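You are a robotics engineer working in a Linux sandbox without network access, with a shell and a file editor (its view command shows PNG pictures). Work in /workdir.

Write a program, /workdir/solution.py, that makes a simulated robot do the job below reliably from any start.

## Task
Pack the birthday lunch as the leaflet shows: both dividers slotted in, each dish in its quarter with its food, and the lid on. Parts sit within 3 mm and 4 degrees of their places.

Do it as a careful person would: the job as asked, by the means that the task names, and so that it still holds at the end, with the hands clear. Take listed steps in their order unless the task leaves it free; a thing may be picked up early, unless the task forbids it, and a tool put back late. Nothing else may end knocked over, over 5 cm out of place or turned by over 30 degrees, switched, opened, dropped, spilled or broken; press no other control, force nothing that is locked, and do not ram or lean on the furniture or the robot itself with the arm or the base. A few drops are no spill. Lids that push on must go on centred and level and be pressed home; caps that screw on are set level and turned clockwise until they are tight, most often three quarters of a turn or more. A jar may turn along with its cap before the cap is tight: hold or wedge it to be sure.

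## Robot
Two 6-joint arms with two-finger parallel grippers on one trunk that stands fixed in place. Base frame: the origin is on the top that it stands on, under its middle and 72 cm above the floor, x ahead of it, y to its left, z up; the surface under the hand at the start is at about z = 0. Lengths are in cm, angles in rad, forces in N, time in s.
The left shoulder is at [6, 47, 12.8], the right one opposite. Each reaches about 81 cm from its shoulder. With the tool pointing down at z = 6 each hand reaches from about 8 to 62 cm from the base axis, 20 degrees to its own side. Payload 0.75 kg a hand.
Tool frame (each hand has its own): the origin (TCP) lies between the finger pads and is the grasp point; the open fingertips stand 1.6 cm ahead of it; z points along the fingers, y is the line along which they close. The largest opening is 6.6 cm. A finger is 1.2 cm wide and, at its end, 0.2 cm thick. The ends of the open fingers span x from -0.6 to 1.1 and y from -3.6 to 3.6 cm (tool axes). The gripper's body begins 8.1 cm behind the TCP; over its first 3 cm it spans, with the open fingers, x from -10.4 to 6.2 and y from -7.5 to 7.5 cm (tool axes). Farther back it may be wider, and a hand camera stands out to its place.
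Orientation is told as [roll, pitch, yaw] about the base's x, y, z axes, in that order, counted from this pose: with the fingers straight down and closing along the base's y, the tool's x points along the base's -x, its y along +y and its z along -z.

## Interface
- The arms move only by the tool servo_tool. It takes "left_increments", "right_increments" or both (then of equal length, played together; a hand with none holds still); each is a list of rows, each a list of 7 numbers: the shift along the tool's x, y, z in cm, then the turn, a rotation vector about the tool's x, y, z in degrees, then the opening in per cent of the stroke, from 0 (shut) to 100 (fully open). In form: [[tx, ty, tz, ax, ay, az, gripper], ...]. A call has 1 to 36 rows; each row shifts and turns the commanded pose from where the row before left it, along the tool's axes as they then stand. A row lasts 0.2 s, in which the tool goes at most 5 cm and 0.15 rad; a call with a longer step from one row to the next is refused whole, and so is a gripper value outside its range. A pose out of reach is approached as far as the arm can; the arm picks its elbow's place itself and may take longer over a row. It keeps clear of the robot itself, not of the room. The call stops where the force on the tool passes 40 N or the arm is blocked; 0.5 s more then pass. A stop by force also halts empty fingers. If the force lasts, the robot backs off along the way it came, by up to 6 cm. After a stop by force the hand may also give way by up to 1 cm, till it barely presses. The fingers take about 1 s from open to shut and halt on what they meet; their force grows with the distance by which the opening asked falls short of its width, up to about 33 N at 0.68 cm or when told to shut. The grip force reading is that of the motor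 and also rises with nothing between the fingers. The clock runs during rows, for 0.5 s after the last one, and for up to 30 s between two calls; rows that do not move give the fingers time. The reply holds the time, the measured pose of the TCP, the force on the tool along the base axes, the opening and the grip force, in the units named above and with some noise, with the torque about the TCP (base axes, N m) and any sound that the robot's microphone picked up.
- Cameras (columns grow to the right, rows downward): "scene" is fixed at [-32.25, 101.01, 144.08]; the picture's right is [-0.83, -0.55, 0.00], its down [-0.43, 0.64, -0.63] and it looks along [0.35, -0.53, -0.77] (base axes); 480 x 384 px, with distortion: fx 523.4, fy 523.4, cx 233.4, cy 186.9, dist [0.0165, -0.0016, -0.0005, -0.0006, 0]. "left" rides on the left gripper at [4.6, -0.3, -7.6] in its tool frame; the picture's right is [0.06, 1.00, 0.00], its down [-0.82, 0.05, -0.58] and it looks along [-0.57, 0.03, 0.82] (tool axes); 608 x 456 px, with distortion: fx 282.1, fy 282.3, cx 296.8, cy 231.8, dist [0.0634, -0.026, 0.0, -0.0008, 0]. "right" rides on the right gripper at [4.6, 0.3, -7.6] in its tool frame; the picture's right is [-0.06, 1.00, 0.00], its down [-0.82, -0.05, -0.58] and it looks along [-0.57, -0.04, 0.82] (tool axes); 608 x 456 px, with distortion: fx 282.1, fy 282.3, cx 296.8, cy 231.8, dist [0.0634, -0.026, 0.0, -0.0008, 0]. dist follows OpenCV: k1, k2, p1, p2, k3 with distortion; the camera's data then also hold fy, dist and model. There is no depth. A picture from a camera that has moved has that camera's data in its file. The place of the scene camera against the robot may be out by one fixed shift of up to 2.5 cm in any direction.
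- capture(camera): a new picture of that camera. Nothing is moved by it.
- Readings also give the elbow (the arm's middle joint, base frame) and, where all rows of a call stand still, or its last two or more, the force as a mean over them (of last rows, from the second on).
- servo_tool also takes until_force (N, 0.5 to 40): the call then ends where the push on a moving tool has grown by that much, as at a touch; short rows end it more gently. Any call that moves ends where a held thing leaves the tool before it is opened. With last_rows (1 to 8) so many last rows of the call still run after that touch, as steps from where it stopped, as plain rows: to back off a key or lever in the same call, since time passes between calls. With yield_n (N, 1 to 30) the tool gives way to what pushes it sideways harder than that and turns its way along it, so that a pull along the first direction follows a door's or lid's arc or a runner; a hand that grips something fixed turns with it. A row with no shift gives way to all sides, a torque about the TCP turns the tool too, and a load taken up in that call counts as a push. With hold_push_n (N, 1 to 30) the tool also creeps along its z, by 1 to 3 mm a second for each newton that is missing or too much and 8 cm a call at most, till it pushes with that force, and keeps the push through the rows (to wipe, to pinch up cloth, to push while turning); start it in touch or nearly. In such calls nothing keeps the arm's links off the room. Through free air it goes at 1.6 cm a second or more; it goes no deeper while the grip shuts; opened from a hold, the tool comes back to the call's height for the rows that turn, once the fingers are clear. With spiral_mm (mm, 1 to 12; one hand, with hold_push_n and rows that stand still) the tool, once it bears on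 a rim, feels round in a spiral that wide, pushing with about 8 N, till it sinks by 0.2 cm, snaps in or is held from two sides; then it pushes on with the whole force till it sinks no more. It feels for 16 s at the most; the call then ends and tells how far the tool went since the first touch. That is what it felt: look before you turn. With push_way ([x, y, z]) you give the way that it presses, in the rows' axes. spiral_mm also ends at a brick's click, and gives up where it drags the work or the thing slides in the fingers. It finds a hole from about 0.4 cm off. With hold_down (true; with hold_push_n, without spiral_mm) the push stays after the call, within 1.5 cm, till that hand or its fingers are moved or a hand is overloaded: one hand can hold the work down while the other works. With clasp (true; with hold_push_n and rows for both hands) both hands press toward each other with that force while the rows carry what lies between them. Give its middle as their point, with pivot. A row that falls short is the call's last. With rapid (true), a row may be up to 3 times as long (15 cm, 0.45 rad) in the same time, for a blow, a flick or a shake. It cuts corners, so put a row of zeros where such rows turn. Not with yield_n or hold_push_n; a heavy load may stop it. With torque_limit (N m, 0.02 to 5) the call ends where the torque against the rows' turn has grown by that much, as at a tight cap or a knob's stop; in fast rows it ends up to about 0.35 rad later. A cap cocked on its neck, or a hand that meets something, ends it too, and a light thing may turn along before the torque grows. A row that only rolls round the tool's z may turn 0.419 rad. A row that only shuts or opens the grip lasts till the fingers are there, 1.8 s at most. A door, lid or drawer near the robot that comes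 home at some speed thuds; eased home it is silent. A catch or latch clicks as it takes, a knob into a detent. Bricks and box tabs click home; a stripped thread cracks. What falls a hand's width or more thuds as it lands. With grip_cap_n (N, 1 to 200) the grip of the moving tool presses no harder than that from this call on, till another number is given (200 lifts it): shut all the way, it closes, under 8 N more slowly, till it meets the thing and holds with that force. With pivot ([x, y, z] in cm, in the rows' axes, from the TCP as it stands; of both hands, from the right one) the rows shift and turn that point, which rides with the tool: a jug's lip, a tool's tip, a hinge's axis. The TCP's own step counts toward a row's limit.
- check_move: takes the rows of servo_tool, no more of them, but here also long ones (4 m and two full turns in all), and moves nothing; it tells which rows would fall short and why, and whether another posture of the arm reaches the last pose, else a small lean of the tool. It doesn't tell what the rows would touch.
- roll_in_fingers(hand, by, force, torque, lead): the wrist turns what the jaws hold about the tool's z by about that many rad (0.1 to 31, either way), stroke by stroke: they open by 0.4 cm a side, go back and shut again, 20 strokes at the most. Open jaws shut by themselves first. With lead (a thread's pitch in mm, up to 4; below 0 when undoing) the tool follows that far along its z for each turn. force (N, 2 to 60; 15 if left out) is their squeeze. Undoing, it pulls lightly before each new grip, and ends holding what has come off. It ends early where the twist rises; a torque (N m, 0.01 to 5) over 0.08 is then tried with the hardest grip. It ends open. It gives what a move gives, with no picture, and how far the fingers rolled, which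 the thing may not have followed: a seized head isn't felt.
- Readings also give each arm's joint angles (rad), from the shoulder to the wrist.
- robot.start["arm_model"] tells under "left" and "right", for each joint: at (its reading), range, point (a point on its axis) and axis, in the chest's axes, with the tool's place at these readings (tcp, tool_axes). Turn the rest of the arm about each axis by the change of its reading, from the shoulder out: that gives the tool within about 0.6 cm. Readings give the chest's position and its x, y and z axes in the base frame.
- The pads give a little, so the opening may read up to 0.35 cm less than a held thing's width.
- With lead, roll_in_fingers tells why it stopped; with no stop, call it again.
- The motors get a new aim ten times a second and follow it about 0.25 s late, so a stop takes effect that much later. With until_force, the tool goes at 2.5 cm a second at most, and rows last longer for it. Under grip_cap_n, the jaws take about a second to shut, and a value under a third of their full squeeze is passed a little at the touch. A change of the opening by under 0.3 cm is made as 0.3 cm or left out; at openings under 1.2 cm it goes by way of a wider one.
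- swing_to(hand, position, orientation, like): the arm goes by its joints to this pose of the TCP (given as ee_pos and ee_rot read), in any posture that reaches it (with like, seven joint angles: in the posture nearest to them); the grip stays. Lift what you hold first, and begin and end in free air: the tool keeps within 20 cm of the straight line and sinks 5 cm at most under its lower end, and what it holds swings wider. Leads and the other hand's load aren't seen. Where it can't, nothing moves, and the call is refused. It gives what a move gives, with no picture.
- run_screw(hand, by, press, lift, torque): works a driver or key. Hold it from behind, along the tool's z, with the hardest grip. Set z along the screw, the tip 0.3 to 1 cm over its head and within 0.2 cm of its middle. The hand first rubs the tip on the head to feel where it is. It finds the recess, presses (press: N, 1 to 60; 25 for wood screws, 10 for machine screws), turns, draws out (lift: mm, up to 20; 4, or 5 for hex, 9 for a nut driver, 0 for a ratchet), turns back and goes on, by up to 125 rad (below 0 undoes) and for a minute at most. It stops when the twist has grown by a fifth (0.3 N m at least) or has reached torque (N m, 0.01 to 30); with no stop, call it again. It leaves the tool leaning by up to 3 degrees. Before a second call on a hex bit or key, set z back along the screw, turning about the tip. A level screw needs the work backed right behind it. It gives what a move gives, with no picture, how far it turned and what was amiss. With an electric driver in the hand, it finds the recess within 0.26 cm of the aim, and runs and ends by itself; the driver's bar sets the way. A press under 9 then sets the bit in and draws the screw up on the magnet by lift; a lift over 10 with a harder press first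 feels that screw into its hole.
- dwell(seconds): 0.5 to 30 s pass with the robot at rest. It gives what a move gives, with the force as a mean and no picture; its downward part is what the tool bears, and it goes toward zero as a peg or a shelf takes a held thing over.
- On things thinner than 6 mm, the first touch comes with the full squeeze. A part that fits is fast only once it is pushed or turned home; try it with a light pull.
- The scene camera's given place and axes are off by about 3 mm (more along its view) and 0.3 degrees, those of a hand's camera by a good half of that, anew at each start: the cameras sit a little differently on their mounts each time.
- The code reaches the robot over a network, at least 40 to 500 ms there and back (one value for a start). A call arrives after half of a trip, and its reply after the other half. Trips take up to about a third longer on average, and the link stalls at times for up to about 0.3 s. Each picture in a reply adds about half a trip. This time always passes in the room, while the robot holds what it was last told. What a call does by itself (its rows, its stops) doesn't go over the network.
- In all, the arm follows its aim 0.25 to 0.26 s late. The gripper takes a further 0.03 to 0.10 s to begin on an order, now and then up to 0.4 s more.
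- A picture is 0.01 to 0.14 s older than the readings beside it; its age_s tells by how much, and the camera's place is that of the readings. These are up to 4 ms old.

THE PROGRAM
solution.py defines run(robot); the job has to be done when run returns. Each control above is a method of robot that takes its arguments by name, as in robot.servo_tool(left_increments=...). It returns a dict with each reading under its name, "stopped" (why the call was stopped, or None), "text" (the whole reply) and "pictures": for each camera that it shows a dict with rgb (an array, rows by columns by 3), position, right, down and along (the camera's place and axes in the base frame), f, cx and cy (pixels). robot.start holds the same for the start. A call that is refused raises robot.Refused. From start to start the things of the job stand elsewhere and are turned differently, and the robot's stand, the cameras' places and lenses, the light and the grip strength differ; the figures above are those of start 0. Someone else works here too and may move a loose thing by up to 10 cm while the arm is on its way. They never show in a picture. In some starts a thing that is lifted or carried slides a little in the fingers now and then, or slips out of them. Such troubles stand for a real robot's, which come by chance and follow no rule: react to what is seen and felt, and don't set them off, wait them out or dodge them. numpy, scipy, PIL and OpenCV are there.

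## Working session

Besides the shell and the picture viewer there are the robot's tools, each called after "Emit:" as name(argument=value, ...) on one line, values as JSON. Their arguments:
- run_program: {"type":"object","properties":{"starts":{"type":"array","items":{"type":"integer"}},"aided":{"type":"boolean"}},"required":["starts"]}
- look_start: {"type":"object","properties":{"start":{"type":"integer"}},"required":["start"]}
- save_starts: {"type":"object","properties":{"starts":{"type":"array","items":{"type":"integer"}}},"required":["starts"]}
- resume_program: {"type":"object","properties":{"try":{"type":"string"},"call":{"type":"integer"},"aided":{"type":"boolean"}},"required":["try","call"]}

Start 0 reads:
time: 0.0
left_ee_pos: [30.61, 17.67, 26.64]
left_ee_rot: [0.012, 0.01, -0.004]
left_ft_force: [0.1, 0.5, -0.5]
left_moment: [0.01, 0.01, 0.0]
left_grip_width: 6.59
left_finger_force: 0.0
left_joint angles: [0.873, 0.101, 0.0, 1.318, 0.0, 1.74, 0.867]
left_elbow: [11.79, 40.1, 42.1]
right_ee_pos: [34.2, -8.54, 21.97]
right_ee_rot: [-0.014, 0.01, 0.004]
right_ft_force: [-0.4, 0.3, 0.0]
right_moment: [-0.02, 0.0, 0.01]
right_grip_width: 6.59
right_finger_force: 0.1
right_joint angles: [0.939, 0.45, 0.0, 0.963, 0.0, 1.747, 0.934]
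right_elbow: [16.89, -32.2, 37.19]
chest position: [0.01, 0.02, 12.8]
chest axes: [[1.0, -0.0004, 0.0], [0.0004, 1.0, 0.0], [0.0, 0.0, 1.0]]
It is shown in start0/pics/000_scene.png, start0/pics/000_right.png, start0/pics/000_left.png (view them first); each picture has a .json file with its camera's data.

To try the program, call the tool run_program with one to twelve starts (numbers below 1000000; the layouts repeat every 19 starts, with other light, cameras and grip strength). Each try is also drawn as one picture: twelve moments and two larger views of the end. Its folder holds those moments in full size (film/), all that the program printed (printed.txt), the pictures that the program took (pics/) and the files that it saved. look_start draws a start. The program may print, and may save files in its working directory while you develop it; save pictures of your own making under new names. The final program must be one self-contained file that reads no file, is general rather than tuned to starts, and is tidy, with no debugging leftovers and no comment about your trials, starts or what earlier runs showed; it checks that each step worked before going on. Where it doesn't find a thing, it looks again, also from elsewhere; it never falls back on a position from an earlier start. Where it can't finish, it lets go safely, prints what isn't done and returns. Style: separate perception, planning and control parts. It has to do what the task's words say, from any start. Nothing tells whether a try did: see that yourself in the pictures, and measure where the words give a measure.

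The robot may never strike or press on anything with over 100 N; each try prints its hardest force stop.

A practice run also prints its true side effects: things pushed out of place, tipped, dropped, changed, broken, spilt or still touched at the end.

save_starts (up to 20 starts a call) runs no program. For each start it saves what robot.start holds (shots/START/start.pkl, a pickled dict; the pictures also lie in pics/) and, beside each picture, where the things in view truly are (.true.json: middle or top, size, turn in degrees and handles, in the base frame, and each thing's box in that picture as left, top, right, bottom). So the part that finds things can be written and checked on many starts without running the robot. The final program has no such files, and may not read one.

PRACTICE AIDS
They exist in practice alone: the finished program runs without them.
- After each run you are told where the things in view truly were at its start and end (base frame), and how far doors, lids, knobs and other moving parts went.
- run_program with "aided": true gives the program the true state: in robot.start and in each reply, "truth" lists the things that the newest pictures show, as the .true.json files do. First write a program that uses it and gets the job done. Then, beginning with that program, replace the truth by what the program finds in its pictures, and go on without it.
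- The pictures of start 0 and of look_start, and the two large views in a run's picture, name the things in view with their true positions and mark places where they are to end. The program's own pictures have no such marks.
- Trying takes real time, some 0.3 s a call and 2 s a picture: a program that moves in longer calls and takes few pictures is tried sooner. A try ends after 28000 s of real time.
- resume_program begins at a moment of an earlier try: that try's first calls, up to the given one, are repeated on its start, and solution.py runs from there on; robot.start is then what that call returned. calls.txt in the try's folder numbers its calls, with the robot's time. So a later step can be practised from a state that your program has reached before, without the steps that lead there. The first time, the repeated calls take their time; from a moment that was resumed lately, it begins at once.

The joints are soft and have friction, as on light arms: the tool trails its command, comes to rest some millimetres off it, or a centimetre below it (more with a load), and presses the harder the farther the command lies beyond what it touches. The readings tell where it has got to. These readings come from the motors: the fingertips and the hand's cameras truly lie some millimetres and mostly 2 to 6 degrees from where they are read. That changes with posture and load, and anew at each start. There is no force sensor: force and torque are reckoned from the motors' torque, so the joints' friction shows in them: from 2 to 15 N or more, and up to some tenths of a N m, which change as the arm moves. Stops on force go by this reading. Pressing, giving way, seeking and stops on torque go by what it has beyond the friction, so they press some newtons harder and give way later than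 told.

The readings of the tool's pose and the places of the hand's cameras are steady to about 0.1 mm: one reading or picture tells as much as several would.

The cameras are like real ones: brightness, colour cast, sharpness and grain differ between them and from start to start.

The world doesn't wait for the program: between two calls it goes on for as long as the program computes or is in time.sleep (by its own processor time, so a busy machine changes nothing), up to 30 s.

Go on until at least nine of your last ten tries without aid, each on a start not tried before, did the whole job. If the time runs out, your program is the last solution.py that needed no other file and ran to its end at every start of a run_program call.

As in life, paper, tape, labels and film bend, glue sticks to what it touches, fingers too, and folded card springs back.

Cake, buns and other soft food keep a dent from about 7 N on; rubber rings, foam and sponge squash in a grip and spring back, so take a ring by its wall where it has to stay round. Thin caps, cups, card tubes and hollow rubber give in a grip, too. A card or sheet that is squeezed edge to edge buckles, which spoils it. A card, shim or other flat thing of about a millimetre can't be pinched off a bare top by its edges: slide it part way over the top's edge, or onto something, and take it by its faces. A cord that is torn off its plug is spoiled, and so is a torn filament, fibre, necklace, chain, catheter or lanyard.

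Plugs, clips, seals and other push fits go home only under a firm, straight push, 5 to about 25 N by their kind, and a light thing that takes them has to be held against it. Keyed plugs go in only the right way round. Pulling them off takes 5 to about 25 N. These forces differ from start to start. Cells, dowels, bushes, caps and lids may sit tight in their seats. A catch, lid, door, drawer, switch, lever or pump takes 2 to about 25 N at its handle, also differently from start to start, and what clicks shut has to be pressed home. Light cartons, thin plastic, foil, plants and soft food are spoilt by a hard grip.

```bash
cd /workdir; ls -laR . | head -50; cat start0/pics/*.json; nproc; free -g; python3 -c "import numpy, scipy, cv2, PIL; print(numpy.__version__, scipy.__version__, cv2.__version__, PIL.__version__)"; python3 --version
```

```text
.:
total 16
drwxr-xr-x  4 agent agent 4096 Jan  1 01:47 .
drwxr-xr-x 22 root  root  4096 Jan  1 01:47 ..
drwxr-xr-x  2 agent agent 4096 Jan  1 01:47 pics
drwxr-xr-x  3 agent agent 4096 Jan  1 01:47 start0

./pics:
total 8
drwxr-xr-x 2 agent agent 4096 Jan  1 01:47 .
drwxr-xr-x 4 agent agent 4096 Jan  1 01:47 ..

./start0:
total 12
drwxr-xr-x 3 agent agent 4096 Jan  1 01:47 .
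drwxr-xr-x 4 agent agent 4096 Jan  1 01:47 ..
drwxr-xr-x 2 agent agent 4096 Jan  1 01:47 pics

./start0/pics:
total 1124
drwxr-xr-x 2 agent agent   4096 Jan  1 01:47 .
drwxr-xr-x 3 agent agent   4096 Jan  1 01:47 ..
-rw-r--r-- 1 agent agent    268 Jan  1  1970 000_left.json
-rw-r--r-- 1 agent agent 450465 Jan  1  1970 000_left.png
-rw-r--r-- 1 agent agent    271 Jan  1  1970 000_right.json
-rw-r--r-- 1 agent agent 365400 Jan  1  1970 000_right.png
-rw-r--r-- 1 agent agent    278 Jan  1  1970 000_scene.json
-rw-r--r-- 1 agent agent 307678 Jan  1  1970 000_scene.png
{"position": [25.99, 17.26, 34.31], "right": [-0.0552, 0.9984, 0.014], "down": [0.8225, 0.0374, 0.5675], "along": [0.566, 0.0428, -0.8233], "f": 282.1, "cx": 296.8, "cy": 231.8, "fy": 282.3, "dist": [0.0634, -0.026, 0.0, -0.0008, 0], "model": "radial", "age_s": 0.027}{"position": [29.65, -8.2, 29.64], "right": [0.0574, 0.9983, -0.0136], "down": [0.8224, -0.0396, 0.5675], "along": [0.5659, -0.0437, -0.8233], "f": 282.1, "cx": 296.8, "cy": 231.8, "fy": 282.3, "dist": [0.0634, -0.026, 0.0, -0.0008, 0], "model": "radial", "age_s": 0.044}{"position": [-32.25, 101.01, 144.08], "right": [-0.8327, -0.5537, 0.0], "down": [-0.4286, 0.6445, -0.6332], "along": [0.3506, -0.5272, -0.774], "f": 523.4, "cx": 233.4, "cy": 186.9, "fy": 523.4, "dist": [0.0165, -0.0016, -0.0005, -0.0006, 0], "model": "radial", "age_s": 0.042}2
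               total        used        free      shared  buff/cache   available
Mem:               3           0           3           0           0           3
Swap:              0           0           0
2.3.5 1.16.1 4.12.0 12.3.0
Python 3.13.15
```

View /workdir/start0/pics/000_scene.png

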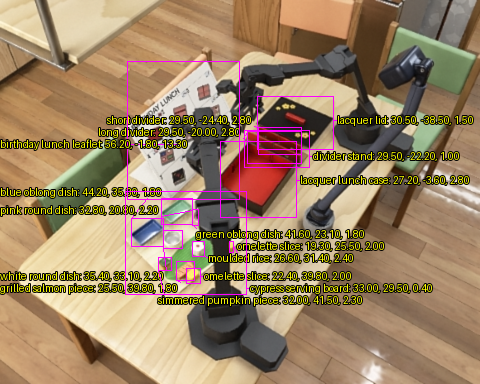

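View /workdir/start0/pics/000_right.png

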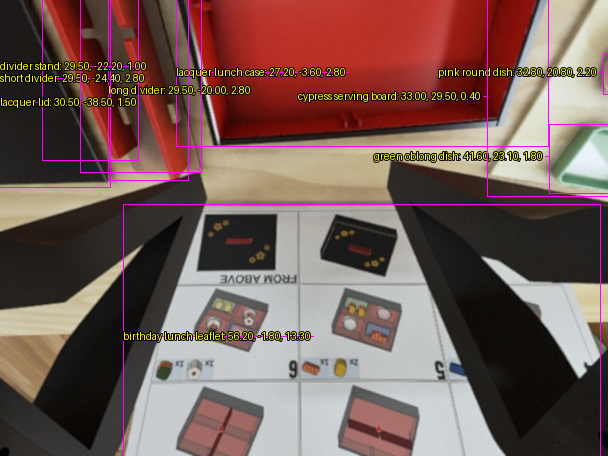

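View /workdir/start0/pics/000_left.png

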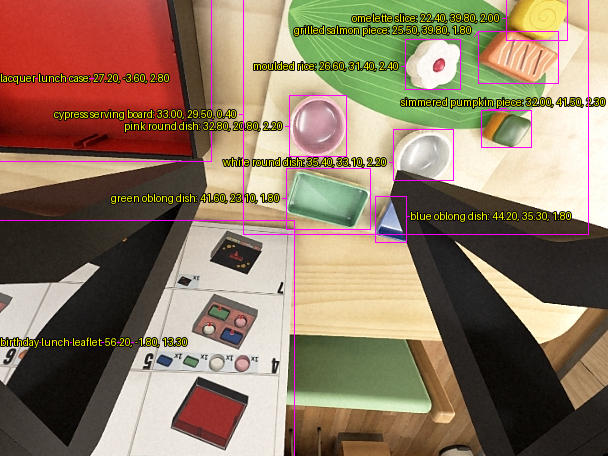

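Emit:
save_starts(starts=[0,1,2,3,4,5,6,7,8,9,10,11,12,13,14,15,16,17,18])

```text
shots/0: start.pkl, pics/000_scene.true.json, pics/000_right.true.json, pics/000_left.true.json
shots/1: start.pkl, pics/000_scene.true.json, pics/000_right.true.json, pics/000_left.true.json
shots/2: start.pkl, pics/000_scene.true.json, pics/000_right.true.json, pics/000_left.true.json
shots/3: start.pkl, pics/000_scene.true.json, pics/000_right.true.json, pics/000_left.true.json
shots/4: start.pkl, pics/000_scene.true.json, pics/000_right.true.json, pics/000_left.true.json
shots/5: start.pkl, pics/000_scene.true.json, pics/000_right.true.json, pics/000_left.true.json
shots/6: start.pkl, pics/000_scene.true.json, pics/000_right.true.json, pics/000_left.true.json
shots/7: start.pkl, pics/000_scene.true.json, pics/000_right.true.json, pics/000_left.true.json
shots/8: start.pkl, pics/000_scene.true.json, pics/000_right.true.json, pics/000_left.true.json
shots/9: start.pkl, pics/000_scene.true.json, pics/000_right.true.json, pics/000_left.true.json
shots/10: start.pkl, pics/000_scene.true.json, pics/000_right.true.json, pics/000_left.true.json
shots/11: start.pkl, pics/000_scene.true.json, pics/000_right.true.json, pics/000_left.true.json
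shots/12: start.pkl, pics/000_scene.true.json, pics/000_right.true.json, pics/000_left.true.json
shots/13: start.pkl, pics/000_scene.true.json, pics/000_right.true.json, pics/000_left.true.json
shots/14: start.pkl, pics/000_scene.true.json, pics/000_right.true.json, pics/000_left.true.json
shots/15: start.pkl, pics/000_scene.true.json, pics/000_right.true.json, pics/000_left.true.json
shots/16: start.pkl, pics/000_scene.true.json, pics/000_right.true.json, pics/000_left.true.json
shots/17: start.pkl, pics/000_scene.true.json, pics/000_right.true.json, pics/000_left.true.json
shots/18: start.pkl, pics/000_scene.true.json, pics/000_right.true.json, pics/000_left.true.json
```

```bash
cd /workdir; ls shots/0 shots/0/pics; cat shots/0/pics/000_scene.true.json; python3 -c "
import pickle
d=pickle.load(open('shots/0/start.pkl','rb'))
for k,v in d.items():
    if k=='pictures':
        for c,p in v.items(): print(c,{kk:(vv if kk!='rgb' else vv.shape) for kk,vv in p.items()})
    else: print(k,':',v)
"
```

```text
shots/0:
pics
start.pkl

shots/0/pics:
000_left.json
000_left.png
000_left.true.json
000_right.json
000_right.png
000_right.true.json
000_scene.json
000_scene.png
000_scene.true.json
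{"time_s": 0.0, "things": [{"name": "lacquer lunch case", "centre": [27.2, -3.6, 2.8], "size": [24.0, 19.6, 5.5], "yaw": -88.0, "tilt": 0, "foot_top_z": [0.0, 5.5], "box": [220, 141, 296, 217]}, {"name": "long divider", "centre": [29.5, -20.0, 2.8], "size": [22.7, 0.5, 4.0], "yaw": 0.0, "tilt": 0, "foot_top_z": [0.8, 4.8], "box": [247, 131, 301, 163]}, {"name": "short divider", "centre": [29.5, -24.4, 2.8], "size": [18.3, 0.5, 4.0], "yaw": 0.0, "tilt": 0, "foot_top_z": [0.8, 4.8], "box": [258, 127, 301, 154]}, {"name": "blue oblong dish", "centre": [44.2, 35.3, 1.8], "size": [9.6, 5.8, 2.0], "yaw": -102.0, "tilt": 0, "foot_top_z": [0.8, 2.8], "box": [131, 218, 163, 246]}, {"name": "green oblong dish", "centre": [41.6, 23.1, 1.8], "size": [9.6, 5.8, 2.0], "yaw": -102.0, "tilt": 0, "foot_top_z": [0.8, 2.8], "box": [161, 198, 192, 224]}, {"name": "white round dish", "centre": [35.4, 33.1, 2.2], "size": [5.9, 5.6, 2.8], "yaw": -102.0, "tilt": 0, "foot_top_z": [0.8, 3.6], "box": [163, 230, 182, 248]}, {"name": "pink round dish", "centre": [32.8, 20.8, 2.2], "size": [5.9, 5.6, 2.8], "yaw": -102.0, "tilt": 0, "foot_top_z": [0.8, 3.6], "box": [192, 209, 198, 225]}, {"name": "grilled salmon piece", "centre": [25.5, 39.8, 1.8], "size": [6.5, 3.1, 2.0], "yaw": -102.0, "tilt": 0, "foot_top_z": [0.8, 2.8], "box": [176, 261, 194, 280]}, {"name": "omelette slice", "centre": [22.4, 39.8, 2.0], "size": [2.8, 3.8, 2.4], "yaw": 169.0, "tilt": 0, "foot_top_z": [0.8, 3.2], "box": [186, 268, 200, 283]}, {"name": "omelette slice", "centre": [19.3, 25.5, 2.0], "size": [2.8, 3.8, 2.4], "yaw": 138.0, "tilt": 0, "foot_top_z": [0.8, 3.2], "box": [229, 241, 233, 252]}, {"name": "simmered pumpkin piece", "centre": [32.0, 41.5, 2.3], "size": [3.0, 3.0, 2.9], "yaw": -102.0, "tilt": 0, "foot_top_z": [0.8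, 3.7], "box": [158, 257, 171, 270]}, {"name": "moulded rice", "centre": [26.6, 31.4, 2.4], "size": [3.9, 3.7, 3.2], "yaw": -156.0, "tilt": 0, "foot_top_z": [0.8, 4.0], "box": [192, 241, 204, 256]}, {"name": "lacquer lid", "centre": [30.5, -38.5, 1.5], "size": [24.0, 19.6, 3.0], "yaw": 0.0, "tilt": 0, "foot_top_z": [0.0, 3.0], "box": [257, 96, 333, 149]}, {"name": "divider stand", "centre": [29.5, -22.2, 1.0], "size": [24.0, 7.0, 2.0], "yaw": 0.0, "tilt": 0, "foot_top_z": [0.0, 2.0], "box": [244, 130, 309, 167]}, {"name": "birthday lunch leaflet", "centre": [56.2, -1.8, 13.3], "size": [42.0, 19.3, 26.5], "yaw": -92.0, "tilt": 0, "foot_top_z": [0.0, 26.5], "box": [127, 61, 239, 199]}, {"name": "cypress serving board", "centre": [33.0, 29.5, 0.4], "size": [29.0, 27.0, 0.8], "yaw": -102.0, "tilt": 0, "foot_top_z": [0.0, 0.8], "box": [125, 191, 246, 294]}]}stopped : None
text : time: 0.0
left_ee_pos: [30.61, 17.67, 26.64]
left_ee_rot: [0.012, 0.01, -0.004]
left_ft_force: [0.1, 0.5, -0.5]
left_moment: [0.01, 0.01, 0.0]
left_grip_width: 6.59
left_finger_force: 0.0
left_joint angles: [0.873, 0.101, 0.0, 1.318, 0.0, 1.74, 0.867]
left_elbow: [11.79, 40.1, 42.1]
right_ee_pos: [34.2, -8.54, 21.97]
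right_ee_rot: [-0.014, 0.01, 0.004]
right_ft_force: [-0.4, 0.3, 0.0]
right_moment: [-0.02, 0.0, 0.01]
right_grip_width: 6.59
right_finger_force: 0.1
right_joint angles: [0.939, 0.45, 0.0, 0.963, 0.0, 1.747, 0.934]
right_elbow: [16.89, -32.2, 37.19]
chest position: [0.01, 0.02, 12.8]
chest axes: [[1.0, -0.0004, 0.0], [0.0004, 1.0, 0.0], [0.0, 0.0, 1.0]]
time : 0.0
left_ee_pos : [30.61, 17.67, 26.64]
left_ee_rot : [0.012, 0.01, -0.004]
left_ft_force : [0.1, 0.5, -0.5]
left_moment : [0.01, 0.01, 0.0]
left_grip_width : 6.59
left_finger_force : 0.0
left_joint angles : [0.873, 0.101, 0.0, 1.318, 0.0, 1.74, 0.867]
left_elbow : [11.79, 40.1, 42.1]
right_ee_pos : [34.2, -8.54, 21.97]
right_ee_rot : [-0.014, 0.01, 0.004]
right_ft_force : [-0.4, 0.3, 0.0]
right_moment : [-0.02, 0.0, 0.01]
right_grip_width : 6.59
right_finger_force : 0.1
right_joint angles : [0.939, 0.45, 0.0, 0.963, 0.0, 1.747, 0.934]
right_elbow : [16.89, -32.2, 37.19]
chest position : [0.01, 0.02, 12.8]
chest axes : [[1.0, -0.0004, 0.0], [0.0004, 1.0, 0.0], [0.0, 0.0, 1.0]]
scene {'position': array([-32.25, 101.01, 144.08]), 'right': array([-0.8327, -0.5537,  0.    ]), 'down': array([-0.4286,  0.6445, -0.6332]), 'along': array([ 0.3506, -0.5272, -0.774 ]), 'f': 523.4, 'cx': 233.4, 'cy': 186.9, 'fy': 523.4, 'dist': array([ 0.0165, -0.0016, -0.0005, -0.0006,  0.    ]), 'model': 'radial', 'age_s': 0.042, 'rgb': (384, 480, 3)}
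right {'position': array([29.65, -8.2 , 29.64]), 'right': array([ 0.0574,  0.9983, -0.0136]), 'down': array([ 0.8224, -0.0396,  0.5675]), 'along': array([ 0.5659, -0.0437, -0.8233]), 'f': 282.1, 'cx': 296.8, 'cy': 231.8, 'fy': 282.3, 'dist': array([ 0.0634, -0.026 ,  0.    , -0.0008,  0.    ]), 'model': 'radial', 'age_s': 0.044, 'rgb': (456, 608, 3)}
left {'position': array([25.99, 17.26, 34.31]), 'right': array([-0.0552,  0.9984,  0.014 ]), 'down': array([0.8225, 0.0374, 0.5675]), 'along': array([ 0.566 ,  0.0428, -0.8233]), 'f': 282.1, 'cx': 296.8, 'cy': 231.8, 'fy': 282.3, 'dist': array([ 0.0634, -0.026 ,  0.    , -0.0008,  0.    ]), 'model': 'radial', 'age_s': 0.027, 'rgb': (456, 608, 3)}
arm_model : {'left': {'at': [0.87284, 0.10088, 0.0, 1.31772, -0.00017, 1.73957, 0.86813], 'range': [[-3.05433, 3.05433], [-1.81514, 1.22173], [0.0, 0.0], [0.03491, 3.10669], [-3.05433, 3.05433], [-1.8326, 2.19911], [-3.05433, 3.05433]], 'point': [[6.0, 47.0, -4.8], [6.0, 47.0, 0.0], [6.0, 47.0, 0.0], [11.75, 40.15, 29.25], [24.45, 25.0, 32.29], [30.81, 17.43, 33.8], [30.7, 17.56, 23.33]], 'axis': [[0.0, 0.0, -1.0], [0.7661, 0.6427, 0.0], [0.0, 0.0, 0.0], [0.7661, 0.6427, 0.0], [-0.6353, 0.7573, -0.1517], [0.7661, 0.6427, 0.0002], [0.0104, -0.0127, 0.9999]], 'slides': [False, False, False, False, False, False, False], 'tcp': [30.61, 17.68, 13.83], 'tool_axes': [[-0.9999, 0.0037, 0.0097], [0.0038, 0.9999, 0.0127], [-0.0096, 0.0127, -0.9999]]}, 'right': {'at': [0.93829, 0.45029, 0.0, 0.96255, 0.00035, 1.74673, 0.93445], 'range': [[-3.05433, 3.05433], [-1.81514, 1.22173], [0.0, 0.0], [0.03491, 3.10669], [-3.05433, 3.05433], [-1.8326, 2.19911], [-3.05433, 3.05433]], 'point': [[6.0, -47.0, -4.8], [6.0, -47.0, 0.0], [6.0, -47.0, 0.0], [16.89, -32.14, 24.42], [28.57, -16.21, 27.56], [34.4,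 -8.25, 29.14], [34.29, -8.4, 18.66]], 'axis': [[0.0, 0.0, 1.0], [-0.8065, 0.5912, 0.0], [0.0, 0.0, 0.0], [-0.8065, 0.5912, 0.0], [0.5838, 0.7965, 0.1572], [-0.8066, 0.5912, 0.0004], [-0.011, -0.0143, -0.9998]], 'slides': [False, False, False, False, False, False, False], 'tcp': [34.19, -8.54, 9.17], 'tool_axes': [[-0.9999, -0.0031, 0.0102], [-0.0032, 0.9999, -0.0143], [-0.0102, -0.0143, -0.9998]]}}
```

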